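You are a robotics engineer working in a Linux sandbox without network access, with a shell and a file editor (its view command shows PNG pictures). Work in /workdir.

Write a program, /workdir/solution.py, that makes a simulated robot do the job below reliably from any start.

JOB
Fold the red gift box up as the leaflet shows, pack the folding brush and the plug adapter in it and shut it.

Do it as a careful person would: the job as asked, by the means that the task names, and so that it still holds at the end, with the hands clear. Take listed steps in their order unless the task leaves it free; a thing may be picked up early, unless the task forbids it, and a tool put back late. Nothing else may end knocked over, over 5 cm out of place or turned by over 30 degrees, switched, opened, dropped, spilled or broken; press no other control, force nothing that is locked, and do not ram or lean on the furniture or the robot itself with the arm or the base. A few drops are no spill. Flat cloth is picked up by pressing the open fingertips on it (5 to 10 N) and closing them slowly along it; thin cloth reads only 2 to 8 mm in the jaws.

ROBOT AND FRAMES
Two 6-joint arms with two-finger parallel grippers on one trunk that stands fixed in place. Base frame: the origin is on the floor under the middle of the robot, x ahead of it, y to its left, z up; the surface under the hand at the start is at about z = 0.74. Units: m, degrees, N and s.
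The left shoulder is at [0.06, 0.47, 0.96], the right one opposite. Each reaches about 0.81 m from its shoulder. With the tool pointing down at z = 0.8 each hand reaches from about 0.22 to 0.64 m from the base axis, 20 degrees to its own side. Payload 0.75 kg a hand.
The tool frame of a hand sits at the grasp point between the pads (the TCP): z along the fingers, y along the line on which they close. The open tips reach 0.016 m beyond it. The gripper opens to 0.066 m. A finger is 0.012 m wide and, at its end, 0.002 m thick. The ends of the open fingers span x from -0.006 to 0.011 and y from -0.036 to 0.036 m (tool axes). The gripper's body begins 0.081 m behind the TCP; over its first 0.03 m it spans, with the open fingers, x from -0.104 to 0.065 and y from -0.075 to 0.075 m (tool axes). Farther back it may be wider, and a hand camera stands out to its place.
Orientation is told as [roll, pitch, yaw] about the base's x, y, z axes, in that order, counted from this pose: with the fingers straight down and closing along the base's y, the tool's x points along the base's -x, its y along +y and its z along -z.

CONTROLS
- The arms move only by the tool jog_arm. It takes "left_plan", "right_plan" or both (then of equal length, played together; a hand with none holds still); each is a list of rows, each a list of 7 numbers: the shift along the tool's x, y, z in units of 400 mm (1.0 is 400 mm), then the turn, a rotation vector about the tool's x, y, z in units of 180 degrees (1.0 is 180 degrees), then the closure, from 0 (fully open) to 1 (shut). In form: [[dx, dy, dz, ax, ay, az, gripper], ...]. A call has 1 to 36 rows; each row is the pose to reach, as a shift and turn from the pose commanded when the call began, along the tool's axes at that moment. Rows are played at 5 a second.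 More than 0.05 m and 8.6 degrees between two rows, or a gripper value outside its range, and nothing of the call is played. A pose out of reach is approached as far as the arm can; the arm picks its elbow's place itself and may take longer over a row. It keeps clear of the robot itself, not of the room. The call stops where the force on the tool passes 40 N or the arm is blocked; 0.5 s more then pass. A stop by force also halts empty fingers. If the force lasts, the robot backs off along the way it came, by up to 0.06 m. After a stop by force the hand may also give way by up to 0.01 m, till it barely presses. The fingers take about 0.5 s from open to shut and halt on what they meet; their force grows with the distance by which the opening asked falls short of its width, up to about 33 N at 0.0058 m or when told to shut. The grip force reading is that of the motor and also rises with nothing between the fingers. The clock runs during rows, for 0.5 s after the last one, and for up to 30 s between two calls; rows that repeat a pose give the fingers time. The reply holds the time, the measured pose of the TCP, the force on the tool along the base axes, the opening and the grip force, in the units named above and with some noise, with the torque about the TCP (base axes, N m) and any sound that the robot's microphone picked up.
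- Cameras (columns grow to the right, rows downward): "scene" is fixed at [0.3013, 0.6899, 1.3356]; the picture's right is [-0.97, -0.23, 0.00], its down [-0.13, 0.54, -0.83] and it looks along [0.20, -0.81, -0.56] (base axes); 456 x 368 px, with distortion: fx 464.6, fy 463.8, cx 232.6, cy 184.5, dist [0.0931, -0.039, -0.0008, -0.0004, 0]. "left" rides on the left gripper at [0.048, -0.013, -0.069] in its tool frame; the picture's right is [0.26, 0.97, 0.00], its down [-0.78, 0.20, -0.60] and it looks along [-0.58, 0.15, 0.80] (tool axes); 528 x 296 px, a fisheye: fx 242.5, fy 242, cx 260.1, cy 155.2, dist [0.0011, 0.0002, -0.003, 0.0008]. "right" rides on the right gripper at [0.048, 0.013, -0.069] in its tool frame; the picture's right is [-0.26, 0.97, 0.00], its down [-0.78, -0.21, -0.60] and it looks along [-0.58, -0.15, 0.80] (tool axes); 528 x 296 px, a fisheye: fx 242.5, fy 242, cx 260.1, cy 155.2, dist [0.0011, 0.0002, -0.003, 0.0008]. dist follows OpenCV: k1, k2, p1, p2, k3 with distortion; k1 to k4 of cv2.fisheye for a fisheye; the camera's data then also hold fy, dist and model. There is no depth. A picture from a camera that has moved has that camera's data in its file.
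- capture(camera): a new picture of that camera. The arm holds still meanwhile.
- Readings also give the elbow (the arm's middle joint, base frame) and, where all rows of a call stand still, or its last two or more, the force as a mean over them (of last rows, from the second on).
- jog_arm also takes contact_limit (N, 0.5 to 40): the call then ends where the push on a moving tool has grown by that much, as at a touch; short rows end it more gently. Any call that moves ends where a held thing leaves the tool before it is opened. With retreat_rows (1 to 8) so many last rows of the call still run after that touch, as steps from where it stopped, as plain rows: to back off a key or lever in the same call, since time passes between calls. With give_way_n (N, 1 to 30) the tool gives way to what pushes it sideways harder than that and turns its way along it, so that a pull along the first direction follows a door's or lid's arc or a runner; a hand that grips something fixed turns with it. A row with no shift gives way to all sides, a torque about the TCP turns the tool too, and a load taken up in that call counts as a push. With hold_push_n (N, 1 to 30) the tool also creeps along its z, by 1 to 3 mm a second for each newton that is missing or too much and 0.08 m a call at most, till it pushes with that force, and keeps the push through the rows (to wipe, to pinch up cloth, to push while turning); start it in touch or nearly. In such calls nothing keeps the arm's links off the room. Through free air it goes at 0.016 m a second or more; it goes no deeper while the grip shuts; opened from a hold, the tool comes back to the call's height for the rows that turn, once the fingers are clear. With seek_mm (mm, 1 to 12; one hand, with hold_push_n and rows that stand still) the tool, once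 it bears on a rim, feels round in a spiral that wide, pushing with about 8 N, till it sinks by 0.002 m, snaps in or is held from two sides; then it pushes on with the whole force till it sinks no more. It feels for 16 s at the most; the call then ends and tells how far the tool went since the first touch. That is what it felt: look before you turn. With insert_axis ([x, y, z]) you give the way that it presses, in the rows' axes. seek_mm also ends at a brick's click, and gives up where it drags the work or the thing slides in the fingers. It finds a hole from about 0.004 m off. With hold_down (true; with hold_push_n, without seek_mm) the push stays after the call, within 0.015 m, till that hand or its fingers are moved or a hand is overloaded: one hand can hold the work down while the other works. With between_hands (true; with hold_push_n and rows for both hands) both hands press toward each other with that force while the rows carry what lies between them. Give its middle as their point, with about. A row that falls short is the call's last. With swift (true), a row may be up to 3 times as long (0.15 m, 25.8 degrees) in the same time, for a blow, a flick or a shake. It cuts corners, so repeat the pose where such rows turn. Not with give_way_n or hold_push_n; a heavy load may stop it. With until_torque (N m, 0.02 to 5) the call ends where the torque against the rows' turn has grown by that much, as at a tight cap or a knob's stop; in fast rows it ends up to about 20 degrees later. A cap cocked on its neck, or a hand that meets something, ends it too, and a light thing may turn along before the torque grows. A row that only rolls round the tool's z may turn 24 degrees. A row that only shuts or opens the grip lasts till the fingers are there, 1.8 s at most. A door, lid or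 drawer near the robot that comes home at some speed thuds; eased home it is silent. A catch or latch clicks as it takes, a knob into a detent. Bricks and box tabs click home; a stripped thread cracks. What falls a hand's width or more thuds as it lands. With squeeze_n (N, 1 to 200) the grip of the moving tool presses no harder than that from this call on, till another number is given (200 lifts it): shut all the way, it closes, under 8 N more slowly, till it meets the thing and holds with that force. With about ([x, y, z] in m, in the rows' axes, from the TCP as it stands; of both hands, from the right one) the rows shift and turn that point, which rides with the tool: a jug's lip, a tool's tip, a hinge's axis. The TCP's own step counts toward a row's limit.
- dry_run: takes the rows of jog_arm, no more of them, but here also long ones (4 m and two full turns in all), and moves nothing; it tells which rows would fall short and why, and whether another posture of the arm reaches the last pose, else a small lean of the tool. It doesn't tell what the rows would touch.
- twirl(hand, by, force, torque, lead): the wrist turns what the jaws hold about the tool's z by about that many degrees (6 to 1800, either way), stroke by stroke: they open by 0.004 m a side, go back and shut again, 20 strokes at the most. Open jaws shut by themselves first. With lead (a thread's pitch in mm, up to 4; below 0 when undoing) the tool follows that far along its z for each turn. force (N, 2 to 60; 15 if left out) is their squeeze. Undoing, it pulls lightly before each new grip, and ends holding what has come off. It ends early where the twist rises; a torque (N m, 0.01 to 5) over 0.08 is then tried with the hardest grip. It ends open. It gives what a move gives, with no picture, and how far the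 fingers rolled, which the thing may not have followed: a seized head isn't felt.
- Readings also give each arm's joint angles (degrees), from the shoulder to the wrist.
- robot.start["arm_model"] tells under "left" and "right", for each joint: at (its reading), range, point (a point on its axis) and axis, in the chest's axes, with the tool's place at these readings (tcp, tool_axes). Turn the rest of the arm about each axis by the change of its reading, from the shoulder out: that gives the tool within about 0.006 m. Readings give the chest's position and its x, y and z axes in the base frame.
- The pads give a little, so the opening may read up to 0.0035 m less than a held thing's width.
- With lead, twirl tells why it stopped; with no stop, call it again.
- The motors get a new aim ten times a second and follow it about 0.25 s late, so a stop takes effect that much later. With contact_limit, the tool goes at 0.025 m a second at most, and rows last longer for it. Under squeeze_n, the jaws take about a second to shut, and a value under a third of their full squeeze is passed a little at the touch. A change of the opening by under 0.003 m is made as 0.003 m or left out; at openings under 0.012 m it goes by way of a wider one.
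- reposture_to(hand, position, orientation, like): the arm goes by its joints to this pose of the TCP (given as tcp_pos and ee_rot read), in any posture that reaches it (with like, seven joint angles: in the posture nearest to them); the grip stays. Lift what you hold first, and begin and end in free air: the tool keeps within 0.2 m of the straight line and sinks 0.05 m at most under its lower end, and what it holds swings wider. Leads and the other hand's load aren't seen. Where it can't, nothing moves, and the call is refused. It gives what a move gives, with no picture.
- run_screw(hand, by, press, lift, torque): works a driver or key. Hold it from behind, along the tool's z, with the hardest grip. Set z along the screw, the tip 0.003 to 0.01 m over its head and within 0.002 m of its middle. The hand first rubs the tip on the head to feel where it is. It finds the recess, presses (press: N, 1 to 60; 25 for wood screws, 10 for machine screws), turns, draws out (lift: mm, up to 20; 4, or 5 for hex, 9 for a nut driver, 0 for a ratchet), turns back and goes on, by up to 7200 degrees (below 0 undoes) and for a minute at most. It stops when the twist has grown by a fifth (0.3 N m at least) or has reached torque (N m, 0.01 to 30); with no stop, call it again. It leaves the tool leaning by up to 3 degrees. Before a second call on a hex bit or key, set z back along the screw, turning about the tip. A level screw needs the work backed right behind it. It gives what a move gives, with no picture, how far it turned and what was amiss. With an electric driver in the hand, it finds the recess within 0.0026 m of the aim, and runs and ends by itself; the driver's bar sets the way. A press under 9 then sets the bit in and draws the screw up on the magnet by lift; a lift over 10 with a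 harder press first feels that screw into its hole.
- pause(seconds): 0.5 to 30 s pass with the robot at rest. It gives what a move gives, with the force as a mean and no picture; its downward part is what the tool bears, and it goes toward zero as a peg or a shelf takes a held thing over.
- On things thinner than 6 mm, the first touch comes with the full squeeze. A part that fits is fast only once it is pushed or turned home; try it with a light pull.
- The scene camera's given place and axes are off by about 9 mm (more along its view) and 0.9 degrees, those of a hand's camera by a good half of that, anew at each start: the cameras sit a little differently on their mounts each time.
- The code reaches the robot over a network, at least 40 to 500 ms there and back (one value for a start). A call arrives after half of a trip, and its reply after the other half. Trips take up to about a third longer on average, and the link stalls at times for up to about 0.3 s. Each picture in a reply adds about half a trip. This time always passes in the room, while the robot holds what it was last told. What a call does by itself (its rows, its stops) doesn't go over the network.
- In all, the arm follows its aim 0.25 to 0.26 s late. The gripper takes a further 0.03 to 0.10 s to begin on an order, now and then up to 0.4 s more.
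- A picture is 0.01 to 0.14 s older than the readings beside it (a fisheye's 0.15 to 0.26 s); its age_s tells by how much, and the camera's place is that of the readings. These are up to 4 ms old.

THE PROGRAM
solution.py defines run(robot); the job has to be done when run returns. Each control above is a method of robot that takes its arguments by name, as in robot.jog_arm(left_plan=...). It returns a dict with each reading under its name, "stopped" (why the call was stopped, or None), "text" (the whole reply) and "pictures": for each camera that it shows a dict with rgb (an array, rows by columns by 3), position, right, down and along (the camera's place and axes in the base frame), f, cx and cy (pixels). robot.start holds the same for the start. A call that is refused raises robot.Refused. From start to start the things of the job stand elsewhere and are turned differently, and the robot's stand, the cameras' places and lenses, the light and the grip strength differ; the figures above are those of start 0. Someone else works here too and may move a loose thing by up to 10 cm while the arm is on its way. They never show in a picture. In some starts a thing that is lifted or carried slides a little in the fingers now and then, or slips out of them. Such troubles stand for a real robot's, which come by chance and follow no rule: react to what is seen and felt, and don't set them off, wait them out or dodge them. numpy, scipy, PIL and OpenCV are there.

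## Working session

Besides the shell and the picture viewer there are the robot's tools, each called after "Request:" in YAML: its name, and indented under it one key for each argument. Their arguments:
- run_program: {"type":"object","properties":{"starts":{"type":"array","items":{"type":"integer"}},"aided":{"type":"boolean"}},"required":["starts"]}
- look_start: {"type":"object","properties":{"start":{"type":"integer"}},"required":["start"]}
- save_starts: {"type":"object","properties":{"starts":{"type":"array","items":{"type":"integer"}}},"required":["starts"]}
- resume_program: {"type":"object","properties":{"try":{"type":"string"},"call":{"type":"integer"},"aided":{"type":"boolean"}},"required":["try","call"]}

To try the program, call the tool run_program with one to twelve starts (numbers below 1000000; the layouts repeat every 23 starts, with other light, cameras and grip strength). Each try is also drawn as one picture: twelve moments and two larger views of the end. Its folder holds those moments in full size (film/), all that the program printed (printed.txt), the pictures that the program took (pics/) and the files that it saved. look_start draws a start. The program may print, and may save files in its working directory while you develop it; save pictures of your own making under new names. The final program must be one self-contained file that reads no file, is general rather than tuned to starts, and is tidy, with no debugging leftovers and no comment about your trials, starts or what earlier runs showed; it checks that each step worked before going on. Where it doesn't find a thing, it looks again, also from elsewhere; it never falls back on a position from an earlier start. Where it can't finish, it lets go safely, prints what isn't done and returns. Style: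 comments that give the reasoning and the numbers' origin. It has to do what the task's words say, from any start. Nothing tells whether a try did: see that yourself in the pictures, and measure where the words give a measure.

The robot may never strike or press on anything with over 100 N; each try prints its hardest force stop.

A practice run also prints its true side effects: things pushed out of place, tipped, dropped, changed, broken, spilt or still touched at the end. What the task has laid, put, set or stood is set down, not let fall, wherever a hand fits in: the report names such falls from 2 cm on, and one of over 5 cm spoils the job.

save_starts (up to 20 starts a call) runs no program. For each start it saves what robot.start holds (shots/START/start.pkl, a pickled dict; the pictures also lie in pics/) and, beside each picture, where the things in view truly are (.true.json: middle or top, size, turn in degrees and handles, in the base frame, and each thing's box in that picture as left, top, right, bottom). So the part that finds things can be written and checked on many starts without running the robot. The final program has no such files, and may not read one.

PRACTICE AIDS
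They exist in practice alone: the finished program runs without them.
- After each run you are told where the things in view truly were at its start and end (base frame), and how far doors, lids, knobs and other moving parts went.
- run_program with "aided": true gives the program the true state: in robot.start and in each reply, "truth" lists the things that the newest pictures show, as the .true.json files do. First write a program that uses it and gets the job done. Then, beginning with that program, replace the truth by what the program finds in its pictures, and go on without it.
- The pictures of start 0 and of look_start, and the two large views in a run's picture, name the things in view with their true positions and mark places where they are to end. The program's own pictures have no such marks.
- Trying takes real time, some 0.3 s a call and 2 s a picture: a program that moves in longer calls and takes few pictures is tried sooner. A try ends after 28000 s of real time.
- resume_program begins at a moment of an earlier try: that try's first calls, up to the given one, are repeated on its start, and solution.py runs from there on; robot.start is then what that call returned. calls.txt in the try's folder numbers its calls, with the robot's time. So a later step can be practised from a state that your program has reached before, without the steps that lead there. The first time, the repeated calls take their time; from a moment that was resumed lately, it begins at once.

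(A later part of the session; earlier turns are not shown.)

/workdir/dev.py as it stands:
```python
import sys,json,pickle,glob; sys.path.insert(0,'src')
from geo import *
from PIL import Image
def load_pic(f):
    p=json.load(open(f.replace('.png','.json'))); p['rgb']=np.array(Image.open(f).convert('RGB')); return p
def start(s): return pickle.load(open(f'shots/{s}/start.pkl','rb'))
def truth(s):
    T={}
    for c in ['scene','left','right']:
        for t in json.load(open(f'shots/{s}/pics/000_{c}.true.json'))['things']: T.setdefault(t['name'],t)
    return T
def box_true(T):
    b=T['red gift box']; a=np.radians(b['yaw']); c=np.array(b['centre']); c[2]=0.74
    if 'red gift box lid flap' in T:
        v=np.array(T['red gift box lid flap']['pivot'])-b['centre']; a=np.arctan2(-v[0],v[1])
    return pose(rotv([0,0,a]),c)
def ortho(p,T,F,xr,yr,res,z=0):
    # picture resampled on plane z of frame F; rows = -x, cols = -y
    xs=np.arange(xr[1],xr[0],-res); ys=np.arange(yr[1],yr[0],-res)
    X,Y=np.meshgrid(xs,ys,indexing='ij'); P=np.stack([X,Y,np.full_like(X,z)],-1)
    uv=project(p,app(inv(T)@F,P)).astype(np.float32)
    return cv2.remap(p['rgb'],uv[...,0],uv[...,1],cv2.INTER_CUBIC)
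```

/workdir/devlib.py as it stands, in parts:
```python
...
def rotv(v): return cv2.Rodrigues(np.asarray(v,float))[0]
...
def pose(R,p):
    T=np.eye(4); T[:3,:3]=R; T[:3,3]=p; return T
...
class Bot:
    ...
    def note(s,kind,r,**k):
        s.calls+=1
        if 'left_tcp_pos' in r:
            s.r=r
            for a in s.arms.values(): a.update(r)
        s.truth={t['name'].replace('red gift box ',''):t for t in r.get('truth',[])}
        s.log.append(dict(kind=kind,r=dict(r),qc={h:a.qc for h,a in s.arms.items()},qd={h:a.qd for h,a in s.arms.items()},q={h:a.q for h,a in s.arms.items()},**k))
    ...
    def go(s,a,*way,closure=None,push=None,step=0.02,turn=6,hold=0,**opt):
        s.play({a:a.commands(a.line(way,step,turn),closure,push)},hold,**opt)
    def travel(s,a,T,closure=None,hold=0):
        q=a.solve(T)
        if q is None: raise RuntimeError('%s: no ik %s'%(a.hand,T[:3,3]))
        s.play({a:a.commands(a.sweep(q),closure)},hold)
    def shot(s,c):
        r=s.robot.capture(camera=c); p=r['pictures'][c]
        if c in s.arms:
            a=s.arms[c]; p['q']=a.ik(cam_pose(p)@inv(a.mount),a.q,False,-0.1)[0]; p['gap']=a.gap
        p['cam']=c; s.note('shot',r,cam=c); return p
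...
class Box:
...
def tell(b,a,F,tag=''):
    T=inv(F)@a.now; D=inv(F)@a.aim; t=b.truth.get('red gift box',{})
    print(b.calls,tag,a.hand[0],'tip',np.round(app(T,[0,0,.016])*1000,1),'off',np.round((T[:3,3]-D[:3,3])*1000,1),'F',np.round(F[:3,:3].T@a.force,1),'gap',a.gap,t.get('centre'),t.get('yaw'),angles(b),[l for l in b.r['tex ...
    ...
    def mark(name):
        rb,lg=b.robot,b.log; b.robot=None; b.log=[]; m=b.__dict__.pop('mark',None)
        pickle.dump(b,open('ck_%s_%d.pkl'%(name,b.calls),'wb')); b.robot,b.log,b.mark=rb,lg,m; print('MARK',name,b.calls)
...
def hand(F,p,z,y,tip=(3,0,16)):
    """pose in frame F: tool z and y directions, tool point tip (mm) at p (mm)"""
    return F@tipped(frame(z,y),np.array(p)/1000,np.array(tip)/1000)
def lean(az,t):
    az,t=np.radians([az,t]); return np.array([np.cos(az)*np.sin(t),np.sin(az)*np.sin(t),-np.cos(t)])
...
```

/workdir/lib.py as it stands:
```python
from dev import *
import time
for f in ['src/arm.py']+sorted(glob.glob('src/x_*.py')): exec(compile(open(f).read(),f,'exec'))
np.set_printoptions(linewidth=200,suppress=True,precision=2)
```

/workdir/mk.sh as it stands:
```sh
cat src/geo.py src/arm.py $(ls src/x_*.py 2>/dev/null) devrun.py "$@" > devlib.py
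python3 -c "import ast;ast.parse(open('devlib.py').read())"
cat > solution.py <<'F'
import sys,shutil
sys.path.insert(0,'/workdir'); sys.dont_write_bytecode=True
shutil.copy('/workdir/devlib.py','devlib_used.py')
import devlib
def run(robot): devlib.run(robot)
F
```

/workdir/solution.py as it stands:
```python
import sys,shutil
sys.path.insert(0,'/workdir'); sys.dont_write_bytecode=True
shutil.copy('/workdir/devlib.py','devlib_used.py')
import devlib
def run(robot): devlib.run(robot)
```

Request:
resume_program:
  try: "runs/012_start8"
  call: 20
  aided: true

```text
start 8: the program ran to its end; ended at 148 s after 25 calls; force stops 0; side effects: none; picture: runs/013_start8/film.png
truly, at the start (base frame, m): red gift box middle [0.355, -0.144, 0.741], turned 2.0 degrees; folding brush middle [0.575, -0.019, 0.75], turned 47.0 degrees; red gift box inside top [0.355, -0.142, 0.743], turned 2.0 degrees; plug adapter middle [0.59, -0.214, 0.751], turned -128.0 degrees; red gift box lid middle [0.348, 0.041, 0.741], turned to -0.0 degrees (shut 90.0, open 0.0); red gift box back wall middle [0.352, -0.049, 0.741], turned to -0.0 degrees (shut 90.0, open 0.0); red gift box lid flap middle [0.344, 0.126, 0.741], turned to -0.0 degrees (shut 90.0, open 0.0); red gift box right lid wing middle [0.456, 0.049, 0.741], turned to 0.0 degrees (shut 90.0, open 0.0); red gift box left lid wing middle [0.24, 0.04, 0.741], turned to 0.0 degrees (shut 90.0, open 0.0); red gift box right back ear middle [0.472, -0.047, 0.741], turned to 0.0 degrees (shut 90.0, open 0.0); red gift box left back ear middle [0.232, -0.056, 0.741], turned to 0.0 degrees (shut 90.0, open 0.0); short finger middle [0.465, 0.195, 0.76], turned -90.0 degrees; red gift box inner wall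 middle [0.362, -0.302, 0.741], turned to -0.0 degrees (shut 90.0, open 0.0); red gift box wall top middle [0.361, -0.271, 0.741], turned to -0.0 degrees (shut 90.0, open 0.0); red gift box front wall middle [0.359, -0.239, 0.741], turned to -0.0 degrees (shut 90.0, open 0.0); red gift box right side middle [0.475, -0.139, 0.741], turned to -0.0 degrees (shut 90.0, open 0.0)
truly, at the end (base frame, m): red gift box middle [0.316, -0.145, 0.742], turned 0.0 degrees; folding brush middle [0.575, -0.019, 0.75], turned 47.0 degrees; red gift box inside top [0.316, -0.143, 0.743], turned 0.0 degrees; plug adapter middle [0.59, -0.214, 0.751], turned -128.0 degrees; red gift box right side middle [0.431, -0.145, 0.758], turned to 35.4 degrees (shut 90.0, open 0.0); red gift box right back ear middle [0.43, -0.052, 0.758], turned to -0.0 degrees (shut 90.0, open 0.0); red gift box right front ear middle [0.43, -0.237, 0.758], turned to -0.0 degrees (shut 90.0, open 0.0); red gift box back wall middle [0.316, -0.05, 0.742], turned to -0.0 degrees (shut 90.0, open 0.0); red gift box right lid wing middle [0.424, 0.044, 0.742], turned to 0.1 degrees (shut 90.0, open 0.0); red gift box front wall middle [0.316, -0.24, 0.742], turned to 0.0 degrees (shut 90.0, open 0.0); red gift box lid flap middle [0.316, 0.126, 0.742], turned to -0.0 degrees (shut 90.0, open 0.0); short finger middle [0.465, 0.195, 0.76], turned -90.0 degrees; red gift box lid middle [0.316, 0.04, 0.742], turned to 0.0 degrees (shut 90.0, open 0.0); red gift box wall top middle [0.316, -0.272, 0.742], turned to -0.0 degrees (shut 90.0, open 0.0); long finger middle [0.515, 0.195, 0.766], turned -90.0 degrees; long finger middle [0.465, 0.245, 0.766], turned -90.0 degrees
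truly, parts that move: red gift box lid turns from 90 (shut) to 0 (open) degrees: -0 at the start, -0.1 to -0 on the way, 0 at the end; red gift box back wall turns from 90 (shut) to 0 (open) degrees: -0 at the start, -0 to 0.2 on the way, -0 at the end; red gift box lid flap turns from 90 (shut) to 0 (open) degrees: -0 at the start, -0 to -0 on the way, -0 at the end; red gift box right lid wing turns from 90 (shut) to 0 (open) degrees: 0 at the start, 0 to 0.1 on the way, 0.1 at the end; red gift box left lid wing turns from 90 (shut) to 0 (open) degrees: 0 at the start, 0 to 0 on the way, 0 at the end; red gift box right back ear turns from 90 (shut) to 0 (open) degrees: 0 at the start, 0 to 0 on the way, -0 at the end; red gift box left back ear turns from 90 (shut) to 0 (open) degrees: 0 at the start, 0 to 0 on the way, 0 at the end; red gift box inner wall turns from 90 (shut) to 0 (open) degrees: -0 at the start, -0 to -0 on the way, -0 at the end
 {'right side': 23.4} []
23 55 r tip [114.2   3.1  10.1] off [-0.   0.1  0.6] F [10.9  6.9 -2.9] gap 0.0545 [0.346, -0.144, 0.741] 1.0 {'right side': 23.4} []
24 45 r tip [110.8   2.6   8.6] off [ 1.4 -0.4  0.5] F [10.4  6.6 -3.4] gap 0.0456 [0.343, -0.144, 0.742] 1.0 {'right side': 23.3} []
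25 35 r tip [104.3   2.8   7.5] off [-0.3 -0.2  0.9] F [ 5.7  3.5 -2.8] gap 0.0353 [0.331, -0.142, 0.741] 0.0 {'right side': 23.4} []
26 25 r tip [103.4   2.8  10.2] off [ 3.2 -0.3  5.4] F [8.8 5.2 0.4] gap 0.0259 [0.328, -0.143, 0.741] 0.0 {'right side': 29.1} []
27 15 r tip [102.5   3.1  13.6] off [ 6.9 -0.1 10. ] F [8.5 3.9 3. ] gap 0.0247 [0.328, -0.143, 0.741] 0.0 {'right side': 35.7} []
28 8 r tip [101.3   3.2  16.2] off [ 9.  -0.1 12.5] F [7.2 3.1 5.3] gap 0.0247 [0.328, -0.143, 0.741] 0.0 {'right side': 41.1} []
29 pinch r tip [99.9  3.4 18.6] off [ 8.1  0.2 14.6] F [4.6 1.5 8.1] gap 0.024 [0.328, -0.143, 0.741] 0.0 {'right side': 46.3} []
30 0 r tip [99.6  3.5 18.9] off [ 7.6  0.2 14.9] F [3.2 0.4 9.7] gap 0.024 [0.328, -0.143, 0.741] 0.0 {'right side': 46.9} []
15.8 [-0.04, 0.24, 0.11]
31 open r tip [91.5  2.9  7.3] off [-0.  -0.  -0.1] F [-8.5 -5.4  2. ] gap 0.0331 [0.315, -0.144, 0.741] 0.0 {'right side': 22.9} []
32 15 r tip [94.7 10.7 24.8] off [ 2.9  7.4 20.4] F [-2.1 -1.  18.4] gap 0.0247 [0.326, -0.136, 0.741] 0.0 {'right side': 58.6} []
15.1 [-0.55, 0.87, -0.08]
33 open r tip [92.9  4.3 10.2] off [1.3 1.2 2.4] F [-5.8 -4.3  3. ] gap 0.0331 [0.315, -0.141, 0.741] -1.0 {'right side': 26.0} []
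34 30 r tip [97.3 12.9 28.5] off [ 5.6  9.5 23.5] F [-3.1 -0.7 18.8] gap 0.031 [0.33, -0.131, 0.741] -2.0 {'right side': 64.1} []
13.4 [-0.38, 0.58, -0.1]
35 open r tip [97.9  7.7 17. ] off [6.1 4.4 8.7] F [-2.6 -2.   7.2] gap 0.0355 [0.321, -0.137, 0.741] -2.0 {'right side': 34.9} []
36 45 r tip [98.3 17.3 31.8] off [ 6.8 13.8 26.3] F [-4.4 -1.8 26.4] gap 0.0355 [0.335, -0.13, 0.741] -1.0 {'right side': 70.7} []
17.4 [0.08, 0.55, -0.18]
37 open r tip [99.2 10.  25.8] off [ 7.5  6.5 17. ] F [-2.1 -2.1  6.4] gap 0.0336 [0.327, -0.137, 0.741] -1.0 {'right side': 51.1} []
41 wait r tip [94.7  5.  76.7] off [3.2 1.8 6.1] F [ 0.1  0.4 -2.6] gap 0.0346 [0.316, -0.145, 0.742] 0.0 {'right side': 35.4} []
42 wait r tip [95.3  5.3 78.5] off [3.8 2.1 7.9] F [ 1.   1.3 -1.3] gap 0.0346 [0.316, -0.145, 0.742] 0.0 {'right side': 35.4} []
43 wait r tip [95.5  5.4 79.5] off [3.9 2.2 8.9] F [ 0.7  0.9 -0.8] gap 0.0346 [0.316, -0.145, 0.742] 0.0 {'right side': 35.4} []
MARK side 45
```

View /workdir/runs/013_start8/film.png

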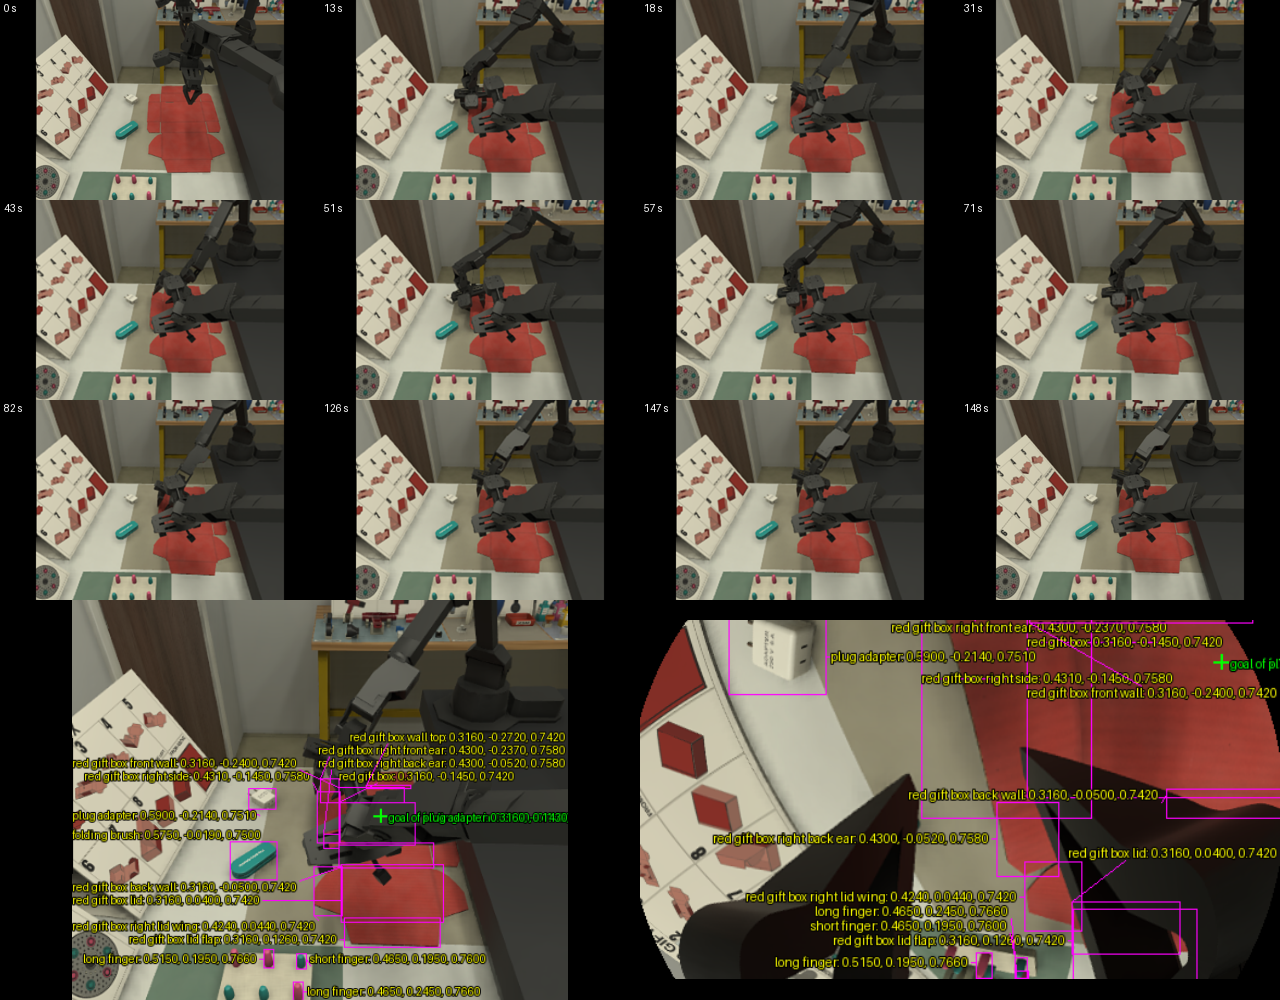

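```bash
cd /workdir; cat > exp2.py <<'E'
def body(b,resumed):
    L,R=b.arms['left'],b.arms['right']
    F=pose(rotv([0,0,np.radians(1)]),[0.346,-0.144,0.74])
    def P(x,z,t=10): return hand(F,[x,-20,z],lean(0,t),[-1,0,0],(3,0,16))
    b.go(R,P(160,90,0),closure=1,squeeze_n=200)
    z=lean(-80,42); y=[1,0,0]
    b.travel(L,hand(F,[-45,30,30],z,y),closure=0.3); b.go(L,hand(F,[-45,30,7],z,y),step=.008); b.go(L,hand(F,[-45,30,6],z,y),push=[0,2,-10],hold=2); tell(b,L,F,'hold')
    # open hand, outer finger's inner face
    def Q(a,r=50,t=None,off=3):
        t=(max(0,a-80) if t is None else t); a=np.radians(a)
        return hand(F,[91.5+r*np.cos(a)+off*np.sin(a),-25,1.5+r*np.sin(a)-off*np.cos(a)],lean(0,t),[-1,0,0],(3,-33,16))
    b.go(R,Q(15,62,-5),closure=0); b.go(R,Q(15,55,-5),step=.005,hold=1); tell(b,R,F,'at')
    last=15
    for a,wait in ((60,0),(60,10),(75,0),(90,0),(90,10),(105,0),(120,0),(120,10),(135,0)):
        b.go(R,*[Q(x,48,0) for x in np.linspace(last,a,8)],step=.008); tell(b,R,F,'fold %d'%a); print(b.r['right_torque'])
        if wait: b.note('pause',b.robot.pause(seconds=wait)); tell(b,R,F,'wait')
        last=a*.5-8
        b.go(R,*[Q(x,48,0) for x in np.linspace(a,last,8)],step=.008); tell(b,R,F,'  back')
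    b.shot('left'); b.shot('right')
    for i in range(2):
        b.note('pause',b.robot.pause(seconds=20)); tell(b,R,F,'wait')
    b.mark('side')
E
sh mk.sh exp2.py
```

```text
(no output)
```

Request:
resume_program:
  try: "runs/012_start8"
  call: 20
  aided: true

```text
start 8: the program ran to its end; ended at 184 s after 31 calls; force stops 0; side effects: gift box is still touched; picture: runs/014_start8/film.png
truly, at the start (base frame, m): red gift box middle [0.355, -0.144, 0.741], turned 2.0 degrees; folding brush middle [0.575, -0.019, 0.75], turned 47.0 degrees; red gift box inside top [0.355, -0.142, 0.743], turned 2.0 degrees; plug adapter middle [0.59, -0.214, 0.751], turned -128.0 degrees; red gift box lid middle [0.348, 0.041, 0.741], turned to -0.0 degrees (shut 90.0, open 0.0); red gift box back wall middle [0.352, -0.049, 0.741], turned to -0.0 degrees (shut 90.0, open 0.0); red gift box lid flap middle [0.344, 0.126, 0.741], turned to -0.0 degrees (shut 90.0, open 0.0); red gift box right lid wing middle [0.456, 0.049, 0.741], turned to 0.0 degrees (shut 90.0, open 0.0); red gift box left lid wing middle [0.24, 0.04, 0.741], turned to 0.0 degrees (shut 90.0, open 0.0); red gift box right back ear middle [0.472, -0.047, 0.741], turned to 0.0 degrees (shut 90.0, open 0.0); red gift box left back ear middle [0.232, -0.056, 0.741], turned to 0.0 degrees (shut 90.0, open 0.0); short finger middle [0.465, 0.195, 0.76], turned -90.0 degrees; red gift box inner wall middle [0.362, -0.302, 0.741], turned to -0.0 degrees (shut 90.0, open 0.0); red gift box wall top middle [0.361, -0.271, 0.741], turned to -0.0 degrees (shut 90.0, open 0.0); red gift box front wall middle [0.359, -0.239, 0.741], turned to -0.0 degrees (shut 90.0, open 0.0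); red gift box right side middle [0.475, -0.139, 0.741], turned to -0.0 degrees (shut 90.0, open 0.0)
truly, at the end (base frame, m): red gift box middle [0.344, -0.149, 0.741], turned -2.0 degrees; folding brush middle [0.575, -0.019, 0.75], turned 47.0 degrees; red gift box inside top [0.344, -0.147, 0.743], turned -2.0 degrees; plug adapter middle [0.59, -0.214, 0.751], turned -128.0 degrees; red gift box right side middle [0.446, -0.152, 0.768], turned to 67.1 degrees (shut 90.0, open 0.0); red gift box back wall middle [0.346, -0.053, 0.741], turned to 0.1 degrees (shut 90.0, open 0.0); red gift box left side middle [0.223, -0.145, 0.742], turned to 0.9 degrees (shut 90.0, open 0.0); red gift box right front ear middle [0.444, -0.244, 0.768], turned to -0.0 degrees (shut 90.0, open 0.0); red gift box left back ear middle [0.226, -0.053, 0.742], turned to 0.1 degrees (shut 90.0, open 0.0); red gift box right back ear middle [0.449, -0.059, 0.768], turned to 0.0 degrees (shut 90.0, open 0.0); red gift box front wall middle [0.341, -0.244, 0.742], turned to -0.0 degrees (shut 90.0, open 0.0); red gift box left front ear middle [0.221, -0.238, 0.742], turned to -0.0 degrees (shut 90.0, open 0.0); red gift box lid middle [0.349, 0.037, 0.742], turned to -0.1 degrees (shut 90.0, open 0.0); red gift box wall top middle [0.34, -0.276, 0.742], turned to -0.0 degrees (shut 90.0, open 0.0); red gift box left lid wing middle [0.241, 0.043, 0.742], turned to 0.3 degrees (shut 90.0, open 0.0); red gift box inner wall middle [0.339, -0.307, 0.742], turned to -0.0 degrees (shut 90.0, open 0.0)
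truly, parts that move: red gift box lid turns from 90 (shut) to 0 (open) degrees: -0 at the start, -0.1 to -0 on the way, -0.1 at the end; red gift box back wall turns from 90 (shut) to 0 (open) degrees: -0 at the start, -0 to 0.3 on the way, 0.1 at the end; red gift box lid flap turns from 90 (shut) to 0 (open) degrees: -0 at the start, -0 to -0 on the way, -0 at the end; red gift box right lid wing turns from 90 (shut) to 0 (open) degrees: 0 at the start, 0 to 0 on the way, 0 at the end; red gift box left lid wing turns from 90 (shut) to 0 (open) degrees: 0 at the start, 0 to 0.3 on the way, 0.3 at the end; red gift box right back ear turns from 90 (shut) to 0 (open) degrees: 0 at the start, 0 to 0 on the way, 0 at the end; red gift box left back ear turns from 90 (shut) to 0 (open) degrees: 0 at the start, 0 to 0.1 on the way, 0.1 at the end; red gift box inner wall turns from 90 (shut) to 0 (open) degrees: -0 at the start, -0 to -0 on the way, -0 at the end
de': 80.5, 'left side': 1.0} []
[-0.07, 0.05, 0.07]
35   back r tip [100.2 -23.2  29.5] off [ 1.5 -1.3  1.5] F [-6.1 -4.3  1.8] gap 0.066 [0.344, -0.148, 0.741] -1.0 {'right side': 41.3, 'left side': 1.0} []
36 fold 90 r tip [ 65.7 -23.1  50.1] off [ 4.  -1.1  0.6] F [ 7.8  5.1 -2.7] gap 0.066 [0.344, -0.148, 0.741] -1.0 {'right side': 81.8, 'left side': 1.0} []
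[-0.01, 0.07, 0.08]
37 wait r tip [ 64.2 -23.4  50.7] off [ 2.5 -1.5  1.2] F [ 6.9  3.7 -3.1] gap 0.066 [0.344, -0.148, 0.742] -1.0 {'right side': 83.1, 'left side': 1.0} []
38   back r tip [ 97.7 -21.9  27.9] off [-0.9  0.1 -0.1] F [-5.8 -3.8  1.8] gap 0.066 [0.344, -0.148, 0.741] -1.0 {'right side': 47.5, 'left side': 1.0} []
39 fold 105 r tip [ 54.2 -22.5  50.6] off [ 5.  -0.7  2. ] F [ 7.6  3.6 -2.5] gap 0.066 [0.344, -0.148, 0.741] -1.0 {'right side': 93.7, 'left side': 1.0} []
[-0.01, 0.05, 0.06]
40   back r tip [ 94.4 -21.8  33.2] off [-0.4  0.2  0.2] F [-6.6 -3.3  0.4] gap 0.066 [0.344, -0.148, 0.741] -1.0 {'right side': 50.5, 'left side': 1.0} []
41 fold 120 r tip [ 42.7 -22.   48.4] off [ 5.3 -0.1  3.8] F [ 6.8  3.1 -0.6] gap 0.066 [0.344, -0.148, 0.741] -1.0 {'right side': 107.3, 'left side': 1.0} []
[-0.04, -0.1, 0.05]
42   back r tip [ 90.3 -21.6  38.5] off [-0.1  0.4  1. ] F [-5.3 -4.7  0.9] gap 0.066 [0.344, -0.148, 0.741] -1.0 {'right side': 56.3, 'left side': 1.0} []
43 fold 120 r tip [ 42.7 -21.7  48.7] off [5.4 0.1 4.1] F [ 7.4  4.1 -1.2] gap 0.066 [0.344, -0.148, 0.741] -1.0 {'right side': 107.1, 'left side': 1.0} []
[-0.06, -0.01, 0.08]
44 wait r tip [ 41.3 -22.2  48.5] off [ 4.  -0.4  4. ] F [ 6.3  3.3 -1.8] gap 0.066 [0.343, -0.149, 0.741] -2.0 {'right side': 108.5, 'left side': 1.0} []
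45   back r tip [ 89.9 -21.8  37.7] off [-0.6  0.1  0.2] F [-6.5 -5.   1.1] gap 0.066 [0.343, -0.149, 0.741] -2.0 {'right side': 63.3, 'left side': 1.0} []
46 fold 135 r tip [ 32.  -21.5  42.6] off [5.1 0.4 5. ] F [6.  4.1 0.5] gap 0.066 [0.343, -0.149, 0.741] -2.0 {'right side': 121.5, 'left side': 1.0} []
[-0.09, -0.06, 0.07]
47   back r tip [ 85.3 -22.2  41.5] off [-0.2 -0.2  0.2] F [-6.3 -3.7  0.9] gap 0.066 [0.343, -0.149, 0.741] -2.0 {'right side': 67.1, 'left side': 1.0} []
50 wait r tip [ 88.3 -21.5  42.2] off [2.8 0.5 0.9] F [-3.5 -2.4  0.9] gap 0.066 [0.344, -0.149, 0.741] -2.0 {'right side': 67.1, 'left side': 1.0} []
51 wait r tip [ 88.9 -22.   41.2] off [ 3.4 -0.  -0.1] F [-1.4 -0.9  0.7] gap 0.066 [0.344, -0.149, 0.741] -2.0 {'right side': 67.1, 'left side': 0.9} []
MARK side 51
```

```bash
cd /workdir; cut -c1-200 runs/014_start8/printed.txt | grep -v '^\[' | sed -e 's/\[0.3.*\] //' | head -22; cat runs/014_start8/calls.txt | cut -c1-100 | tail -32
```

```text
24 hold l tip [-45.5  25.9  10.3] off [-0.5 -1.7  2.3] F [-1.4  0.3 12.1] gap 0.0458 1.0 {'right side': 23.4} []
26 at r tip [112.6 -22.1  15.7] off [ 0.1 -0.2 -0. ] F [ 8.1  5.9 -2.8] gap 0.066 1.0 {'right side': 23.3} []
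27 fold 60 r tip [ 90.1 -25.   40.8] off [ 4.9 -3.  -0.8] F [ 8.7  4.1 -3.4] gap 0.066 0.0 {'right side': 55.4, 'left side': 1.0} []
28   back r tip [107.7 -24.6  17.4] off [ 3.5 -2.5  0.7] F [-4.3 -4.4  1.9] gap 0.066 0.0 {'right side': 29.3, 'left side': 1.0} []
29 fold 60 r tip [ 89.2 -24.9  40.9] off [ 4.1 -2.8 -0.7] F [ 8.7  4.3 -4.8] gap 0.066 0.0 {'right side': 56.2, 'left side': 1.0} []
30 wait r tip [ 88.2 -25.   41.6] off [ 3.1 -2.9  0. ] F [ 7.4  3.6 -3.6] gap 0.066 0.0 {'right side': 57.5, 'left side': 1.0} []
31   back r tip [106.1 -22.8  17.6] off [ 1.9 -0.8  0.9] F [-5.7 -4.3  1.3] gap 0.066 0.0 {'right side': 31.5, 'left side': 1.0} []
32 fold 75 r tip [ 77.5 -24.3  46.6] off [ 3.6 -2.3 -0.4] F [ 7.7  5.  -2.8] gap 0.066 0.0 {'right side': 69.3, 'left side': 1.0} []
33   back r tip [102.9 -23.   23.7] off [ 1.1 -1.   1.2] F [-5.2 -4.   2.4] gap 0.066 0.0 {'right side': 36.6, 'left side': 1.0} []
34 fold 90 r tip [ 66.1 -23.9  49.2] off [ 4.5 -2.  -0.3] F [ 8.2  4.6 -2.8] gap 0.066 -1.0 {'right side': 80.5, 'left side': 1.0} []
35   back r tip [100.2 -23.2  29.5] off [ 1.5 -1.3  1.5] F [-6.1 -4.3  1.8] gap 0.066 -1.0 {'right side': 41.3, 'left side': 1.0} []
36 fold 90 r tip [ 65.7 -23.1  50.1] off [ 4.  -1.1  0.6] F [ 7.8  5.1 -2.7] gap 0.066 -1.0 {'right side': 81.8, 'left side': 1.0} []
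37 wait r tip [ 64.2 -23.4  50.7] off [ 2.5 -1.5  1.2] F [ 6.9  3.7 -3.1] gap 0.066 -1.0 {'right side': 83.1, 'left side': 1.0} []
38   back r tip [ 97.7 -21.9  27.9] off [-0.9  0.1 -0.1] F [-5.8 -3.8  1.8] gap 0.066 -1.0 {'right side': 47.5, 'left side': 1.0} []
39 fold 105 r tip [ 54.2 -22.5  50.6] off [ 5.  -0.7  2. ] F [ 7.6  3.6 -2.5] gap 0.066 -1.0 {'right side': 93.7, 'left side': 1.0} []
40   back r tip [ 94.4 -21.8  33.2] off [-0.4  0.2  0.2] F [-6.6 -3.3  0.4] gap 0.066 -1.0 {'right side': 50.5, 'left side': 1.0} []
41 fold 120 r tip [ 42.7 -22.   48.4] off [ 5.3 -0.1  3.8] F [ 6.8  3.1 -0.6] gap 0.066 -1.0 {'right side': 107.3, 'left side': 1.0} []
42   back r tip [ 90.3 -21.6  38.5] off [-0.1  0.4  1. ] F [-5.3 -4.7  0.9] gap 0.066 -1.0 {'right side': 56.3, 'left side': 1.0} []
43 fold 120 r tip [ 42.7 -21.7  48.7] off [5.4 0.1 4.1] F [ 7.4  4.1 -1.2] gap 0.066 -1.0 {'right side': 107.1, 'left side': 1.0} []
44 wait r tip [ 41.3 -22.2  48.5] off [ 4.  -0.4  4. ] F [ 6.3  3.3 -1.8] gap 0.066 -2.0 {'right side': 108.5, 'left side': 1.0} []
45   back r tip [ 89.9 -21.8  37.7] off [-0.6  0.1  0.2] F [-6.5 -5.   1.1] gap 0.066 -2.0 {'right side': 63.3, 'left side': 1.0} []
46 fold 135 r tip [ 32.  -21.5  42.6] off [5.1 0.4 5. ] F [6.  4.1 0.5] gap 0.066 -2.0 {'right side': 121.5, 'left side': 1.0} []
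20 43.5 s capture
21 45.9 s jog_arm
22 49.1 s jog_arm
23 50.5 s jog_arm
24 51.9 s jog_arm
25 53.7 s jog_arm
26 55.1 s jog_arm
27 57.8 s jog_arm
28 60.1 s jog_arm
29 62.6 s jog_arm
30 73.4 s pause
31 75.8 s jog_arm
32 78.2 s jog_arm
33 80.7 s jog_arm
34 83.1 s jog_arm
35 85.5 s jog_arm
36 87.9 s jog_arm
37 98.7 s pause
38 101.1 s jog_arm
39 105.0 s jog_arm
40 107.4 s jog_arm
41 111.3 s jog_arm
42 115.2 s jog_arm
43 119.0 s jog_arm
44 129.8 s pause
45 133.7 s jog_arm
46 137.5 s jog_arm
47 141.4 s jog_arm
48 141.7 s capture
49 142.2 s capture
50 163.1 s pause
51 184.0 s pause
```

```bash
cd /workdir; cp runs/014_start8/ck_side_51.pkl resume.pkl; cat > exp2.py <<'E'
def body(b,resumed):
    L,R=b.arms['left'],b.arms['right']
    F=pose(rotv([0,0,np.radians(-2)]),[0.344,-0.149,0.74])
    def Q(a,r=50,t=None,off=3):
        t=(max(0,a-80) if t is None else t); a=np.radians(a)
        return hand(F,[91.5+r*np.cos(a)+off*np.sin(a),-25,1.5+r*np.sin(a)-off*np.cos(a)],lean(0,t),[-1,0,0],(3,-33,16))
    last=55
    for a,wait in ((135,0),(135,10),(135,10),(135,20),(135,30),(135,60),(135,120),(150,0),(150,30),(170,0),(170,30)):
        b.go(R,*[Q(x,48,0) for x in np.linspace(last,a,8)],step=.008,hold=1); t0=b.truth['right side']['now']; f=R.force
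        w=wait
        while w>0: b.note('pause',b.robot.pause(seconds=min(30,w))); w-=30
        t1=b.truth['right side']['now']
        b.go(R,*[Q(x,48,0) for x in np.linspace(a,last,8)],step=.008); print(a,wait,t0,t1,'->',b.truth['right side']['now'],f,b.truth['red gift box']['centre'])
    for i in range(4):
        b.note('pause',b.robot.pause(seconds=30)); tell(b,R,F,'wait')
E
sh mk.sh exp2.py
```

```text
(no output)
```

Request:
resume_program:
  try: "runs/014_start8"
  call: 51
  aided: true

```text
start 8: the program ran to its end; ended at 714 s after 38 calls; force stops 0; side effects: gift box is still touched; picture: runs/015_start8/film.png
truly, at the start (base frame, m): red gift box middle [0.355, -0.144, 0.741], turned 2.0 degrees; folding brush middle [0.575, -0.019, 0.75], turned 47.0 degrees; red gift box inside top [0.355, -0.142, 0.743], turned 2.0 degrees; plug adapter middle [0.59, -0.214, 0.751], turned -128.0 degrees; red gift box lid middle [0.348, 0.041, 0.741], turned to -0.0 degrees (shut 90.0, open 0.0); red gift box back wall middle [0.352, -0.049, 0.741], turned to -0.0 degrees (shut 90.0, open 0.0); red gift box lid flap middle [0.344, 0.126, 0.741], turned to -0.0 degrees (shut 90.0, open 0.0); red gift box right lid wing middle [0.456, 0.049, 0.741], turned to 0.0 degrees (shut 90.0, open 0.0); red gift box left lid wing middle [0.24, 0.04, 0.741], turned to 0.0 degrees (shut 90.0, open 0.0); red gift box right back ear middle [0.472, -0.047, 0.741], turned to 0.0 degrees (shut 90.0, open 0.0); red gift box left back ear middle [0.232, -0.056, 0.741], turned to 0.0 degrees (shut 90.0, open 0.0); short finger middle [0.465, 0.195, 0.76], turned -90.0 degrees; red gift box inner wall middle [0.362, -0.302, 0.741], turned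 to -0.0 degrees (shut 90.0, open 0.0); red gift box wall top middle [0.361, -0.271, 0.741], turned to -0.0 degrees (shut 90.0, open 0.0); red gift box front wall middle [0.359, -0.239, 0.741], turned to -0.0 degrees (shut 90.0, open 0.0); red gift box right side middle [0.475, -0.139, 0.741], turned to -0.0 degrees (shut 90.0, open 0.0)
truly, at the end (base frame, m): red gift box middle [0.342, -0.15, 0.741], turned -3.0 degrees; folding brush middle [0.575, -0.019, 0.75], turned 47.0 degrees; red gift box inside top [0.342, -0.148, 0.743], turned -3.0 degrees; plug adapter middle [0.59, -0.214, 0.751], turned -128.0 degrees; red gift box right side middle [0.433, -0.154, 0.77], turned to 91.4 degrees (shut 90.0, open 0.0); red gift box right front ear middle [0.443, -0.244, 0.77], turned to -29.0 degrees (shut 90.0, open 0.0); red gift box back wall middle [0.347, -0.055, 0.742], turned to 0.1 degrees (shut 90.0, open 0.0); red gift box left side middle [0.222, -0.144, 0.742], turned to 0.6 degrees (shut 90.0, open 0.0); red gift box left back ear middle [0.227, -0.052, 0.742], turned to 0.0 degrees (shut 90.0, open 0.0); red gift box right back ear middle [0.451, -0.066, 0.77], turned to -29.0 degrees (shut 90.0, open 0.0); red gift box front wall middle [0.338, -0.245, 0.742], turned to 0.0 degrees (shut 90.0, open 0.0); red gift box left front ear middle [0.218, -0.237, 0.742], turned to -0.0 degrees (shut 90.0, open 0.0); red gift box wall top middle [0.336, -0.277, 0.742], turned to -0.0 degrees (shut 90.0, open 0.0); red gift box lid middle [0.351, 0.035, 0.742], turned to -0.1 degrees (shut 90.0, open 0.0); red gift box left lid wing middle [0.243, 0.043, 0.742], turned to 0.2 degrees (shut 90.0, open 0.0); red gift box inner wall middle [0.335, -0.308, 0.742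], turned to -0.0 degrees (shut 90.0, open 0.0)
truly, parts that move: red gift box lid turns from 90 (shut) to 0 (open) degrees: -0 at the start, -0.1 to -0 on the way, -0.1 at the end; red gift box back wall turns from 90 (shut) to 0 (open) degrees: -0 at the start, -0 to 0.3 on the way, 0.1 at the end; red gift box lid flap turns from 90 (shut) to 0 (open) degrees: -0 at the start, -0 to -0 on the way, -0 at the end; red gift box right lid wing turns from 90 (shut) to 0 (open) degrees: 0 at the start, 0 to 0 on the way, 0 at the end; red gift box left lid wing turns from 90 (shut) to 0 (open) degrees: 0 at the start, 0 to 0.3 on the way, 0.2 at the end; red gift box right back ear turns from 90 (shut) to 0 (open) degrees: 0 at the start, -54.1 to 0 on the way, -29 at the end; red gift box left back ear turns from 90 (shut) to 0 (open) degrees: 0 at the start, 0 to 0.1 on the way, 0 at the end; red gift box inner wall turns from 90 (shut) to 0 (open) degrees: -0 at the start, -0 to -0 on the way, -0 at the end
135 0 125.4 125.4 -> 70.1 [ 5.8  3.  -0.6] [0.344, -0.149, 0.741]
135 10 127.0 127.3 -> 75.3 [ 6.1  4.4 -0.7] [0.343, -0.149, 0.741]
135 10 127.3 127.5 -> 75.5 [ 6.   3.9 -0.5] [0.343, -0.149, 0.741]
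135 20 127.4 127.4 -> 75.5 [ 3.1  1.  -1. ] [0.343, -0.149, 0.741]
135 30 127.8 127.8 -> 75.7 [6.1 3.4 0.2] [0.343, -0.149, 0.741]
135 60 125.7 126.5 -> 75.7 [ 5.7  2.7 -0.9] [0.343, -0.149, 0.741]
135 120 125.9 125.7 -> 75.7 [ 7.   4.3 -0.1] [0.343, -0.149, 0.741]
150 0 136.3 136.3 -> 78.3 [2.5 0.5 8.3] [0.343, -0.149, 0.741]
150 30 136.6 140.1 -> 83.5 [3.1 0.4 7.4] [0.342, -0.15, 0.741]
170 0 142.9 142.9 -> 84.4 [ 3.9 -0.5 16.1] [0.342, -0.15, 0.741]
170 30 144.7 153.5 -> 91.5 [ 1.8 -2.6 17.1] [0.342, -0.15, 0.741]
86 wait r tip [ 91.3 -22.2  39.8] off [ 2.7 -0.3  0.7] F [-3.2 -2.2  0.9] gap 0.066 [0.342, -0.15, 0.741] -3.0 {'right side': 91.5, 'right front ear': -29.1, 'left side': 0.6, 'right back ear': -29.1} []
87 wait r tip [ 91.7 -22.2  39. ] off [ 3.2 -0.3 -0.1] F [-1.4 -1.   0.6] gap 0.066 [0.342, -0.15, 0.741] -3.0 {'right side': 91.5, 'right front ear': -29.1, 'left side': 0.6, 'right back ear': -29.1} []
88 wait r tip [ 91.7 -22.3  38.4] off [ 3.2 -0.4 -0.7] F [-0.5 -0.4  0.3] gap 0.066 [0.342, -0.15, 0.741] -3.0 {'right side': 91.4, 'right front ear': -29.1, 'left side': 0.6, 'right back ear': -29.0} []
89 wait r tip [ 91.6 -22.5  38.1] off [ 3.2 -0.6 -1. ] F [-0.3 -0.2  0.2] gap 0.066 [0.342, -0.15, 0.741] -3.0 {'right side': 91.4, 'right front ear': -29.0, 'left side': 0.6, 'right back ear': -29.0} []
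```

```bash
cd /workdir; cat > t.py <<'E'
from lib import *
L=pickle.load(open('runs/015_start8/log.pkl','rb'))
for e in L:
    r=e['r']; t={x['name']:x for x in r['truth']}
    print(e['kind'],r['time_s'],t['red gift box right side']['now'],r['right_force'],r['right_torque'],r['left_force'],r['right_tcp_pos'])
print(L[3]['r']['text'])
E
python3 t.py | cut -c1-200
```

```text
jog 188.2 125.4 [5.8, 3.0, -0.6] [-0.06, 0.01, 0.07] [-0.3, 0.7, 12.8] [0.3735, -0.1679, 0.7981]
jog 192.1 70.1 [-6.2, -4.2, 1.7] [-0.01, -0.07, -0.07] [-2.0, -0.5, 13.2] [0.4293, -0.1691, 0.7968]
jog 196.1 127.0 [6.1, 4.4, -0.7] [-0.05, 0.0, 0.06] [-1.3, -0.1, 12.4] [0.3721, -0.1678, 0.7975]
pause 206.9 127.3 [4.3, 2.2, -1.9] [-0.05, 0.01, 0.03] [-0.3, -0.6, 12.8] [0.3715, -0.1679, 0.7981]
jog 210.8 75.3 [-6.4, -3.5, 1.1] [0.03, -0.1, -0.03] [-1.9, 0.3, 12.8] [0.4303, -0.1698, 0.7966]
jog 214.9 127.3 [6.0, 3.9, -0.5] [-0.08, -0.01, 0.04] [-0.4, 0.5, 13.0] [0.3718, -0.1669, 0.7974]
pause 225.7 127.5 [4.4, 1.3, -1.1] [-0.03, -0.04, 0.08] [-1.8, 0.9, 13.2] [0.3713, -0.1671, 0.7976]
jog 229.5 75.5 [-6.1, -3.0, 0.8] [0.03, -0.08, -0.07] [-1.6, 0.7, 13.4] [0.43, -0.1695, 0.7965]
jog 233.5 127.4 [3.1, 1.0, -1.0] [0.06, -0.15, 0.01] [-1.4, 0.3, 13.2] [0.3717, -0.1672, 0.7975]
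pause 254.3 127.4 [2.9, 0.7, -1.2] [-0.02, -0.06, -0.02] [-2.4, 0.9, 12.7] [0.3709, -0.167, 0.7986]
jog 258.2 75.5 [-6.7, -4.0, 1.3] [-0.01, -0.06, -0.04] [-1.8, 0.3, 13.1] [0.4299, -0.1692, 0.7965]
jog 262.2 127.8 [6.1, 3.4, 0.2] [-0.05, 0.01, 0.04] [-0.4, 1.0, 13.4] [0.3711, -0.1669, 0.7976]
pause 293.0 127.8 [2.5, 0.7, -1.0] [0.0, -0.07, 0.03] [-1.1, 0.3, 13.3] [0.37, -0.1673, 0.7987]
jog 296.8 75.7 [-7.1, -4.6, 0.6] [0.05, -0.06, -0.04] [-1.7, 0.2, 13.2] [0.43, -0.1695, 0.7967]
jog 300.8 125.7 [5.7, 2.7, -0.9] [-0.01, -0.09, -0.03] [-1.9, 0.4, 12.6] [0.3721, -0.1667, 0.7987]
pause 331.6 126.5 [3.0, 1.1, -0.2] [-0.01, -0.06, -0.02] [-1.3, 0.8, 13.6] [0.3704, -0.167, 0.7996]
pause 362.5 126.5 [1.5, 0.5, -0.4] [-0.03, -0.06, 0.0] [-1.1, 0.9, 13.4] [0.37, -0.1669, 0.8001]
jog 366.3 75.7 [-5.9, -4.1, 0.9] [0.07, -0.04, -0.04] [-1.3, 0.0, 13.4] [0.4298, -0.1692, 0.7963]
jog 370.3 125.9 [7.0, 4.3, -0.1] [-0.07, -0.04, 0.08] [-0.6, 0.9, 13.0] [0.372, -0.1668, 0.7981]
pause 401.1 126.4 [3.0, 1.1, -0.5] [0.0, -0.02, 0.02] [-0.7, 1.0, 13.0] [0.3706, -0.1674, 0.7986]
pause 431.9 126.2 [2.1, -0.2, -0.8] [-0.01, -0.03, 0.04] [-1.4, 0.4, 13.3] [0.3701, -0.1673, 0.8]
pause 462.7 125.9 [1.1, -0.3, 0.2] [0.0, -0.02, 0.02] [-1.0, 0.5, 13.4] [0.37, -0.1672, 0.8004]
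pause 493.5 125.7 [0.4, 0.0, 0.1] [-0.05, -0.02, 0.0] [-1.6, 1.8, 14.3] [0.37, -0.167, 0.8004]
jog 497.3 75.7 [-5.2, -4.6, 1.4] [-0.01, -0.07, -0.07] [-1.6, 0.6, 12.8] [0.4298, -0.1696, 0.7962]
jog 501.3 136.3 [2.5, 0.5, 8.3] [-0.08, -0.18, 0.0] [-0.6, 0.0, 12.6] [0.3662, -0.1664, 0.7911]
jog 505.1 78.3 [-5.0, -4.3, 0.4] [0.0, -0.08, -0.08] [-1.8, 0.7, 13.6] [0.4299, -0.1696, 0.7968]
jog 509.2 136.6 [3.1, 0.4, 7.4] [-0.08, -0.16, 0.04] [-1.1, 0.1, 12.6] [0.3664, -0.1664, 0.7905]
pause 540.0 140.1 [2.2, -0.2, 6.5] [-0.06, -0.23, 0.04] [-1.3, 0.9, 12.5] [0.3646, -0.1661, 0.7885]
jog 543.8 83.5 [-5.9, -4.9, 2.0] [0.07, -0.06, -0.07] [-0.1, 1.0, 13.3] [0.4302, -0.1699, 0.7965]
jog 547.8 142.9 [3.9, -0.5, 16.1] [-0.27, -0.46, -0.02] [-0.6, -0.4, 12.0] [0.3674, -0.1642, 0.7827]
jog 551.6 84.4 [-6.3, -3.1, 1.7] [0.01, -0.08, -0.03] [-2.4, 0.9, 13.1] [0.4296, -0.1688, 0.7965]
jog 555.7 144.7 [1.8, -2.6, 17.1] [-0.19, -0.51, -0.02] [-1.6, -0.3, 12.8] [0.3656, -0.1643, 0.7823]
pause 586.5 153.5 [4.2, 0.0, 8.9] [-0.13, -0.3, 0.06] [-1.2, 0.9, 12.4] [0.3622, -0.1645, 0.7772]
jog 590.4 91.5 [-6.5, -4.2, 1.4] [0.02, -0.07, -0.06] [-0.8, 1.3, 13.2] [0.43, -0.1699, 0.7969]
pause 621.2 91.5 [-2.0, -1.6, 0.6] [0.06, -0.04, -0.08] [-2.0, -0.2, 13.7] [0.4327, -0.1695, 0.7967]
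pause 652.0 91.5 [-1.4, 0.0, 0.3] [-0.03, -0.05, -0.05] [-0.8, 0.4, 13.0] [0.4332, -0.1695, 0.7959]
pause 682.8 91.4 [-1.1, 0.3, 0.3] [-0.01, 0.03, -0.04] [-1.6, 0.2, 14.0] [0.4331, -0.1696, 0.7953]
pause 713.6 91.4 [0.5, -1.2, 0.0] [0.02, -0.02, -0.01] [-0.5, 0.8, 12.6] [0.4331, -0.1698, 0.795]
time_s: 206.9
left_tcp_pos: [0.3041, -0.1064, 0.7663]
left_ee_rot: [2.0, -42.8, -84.9]
left_force: [-0.3, -0.6, 12.8]
left_mean force: [-1.27, 0.41, 12.97]
left_torque: [-0.13, 0.21, 0.03]
left_finger_gap: 0.0461
left_grip_force: 0.0
left_joint angles: [63.0, 49.9, 0.0, 80.6, 57.6, 15.1, -73.0]
left_elbow: [0.1818, 0.2311, 1.1078]
right_tcp_pos: [0.3715, -0.1679, 0.7981]
right_ee_rot: [0.1, -2.4, 84.7]
right_force: [4.3, 2.2, -1.9]
right_mean force: [5.74, 2.53, -1.52]
right_torque: [-0.05, 0.01, 0.03]
right_finger_gap: 0.066
right_grip_force: 0.1
right_joint angles: [43.3, 29.5, 0.0, 100.9, 2.2, 47.9, -42.9]
right_elbow: [0.2052, -0.3329, 1.192]
chest position: [-0.0001, 0.0, 0.9598]
chest axes: [[1.0, 0.0, 0.0001], [0.0, 1.0, 0.0], [-0.0001, 0.0, 1.0]]
```

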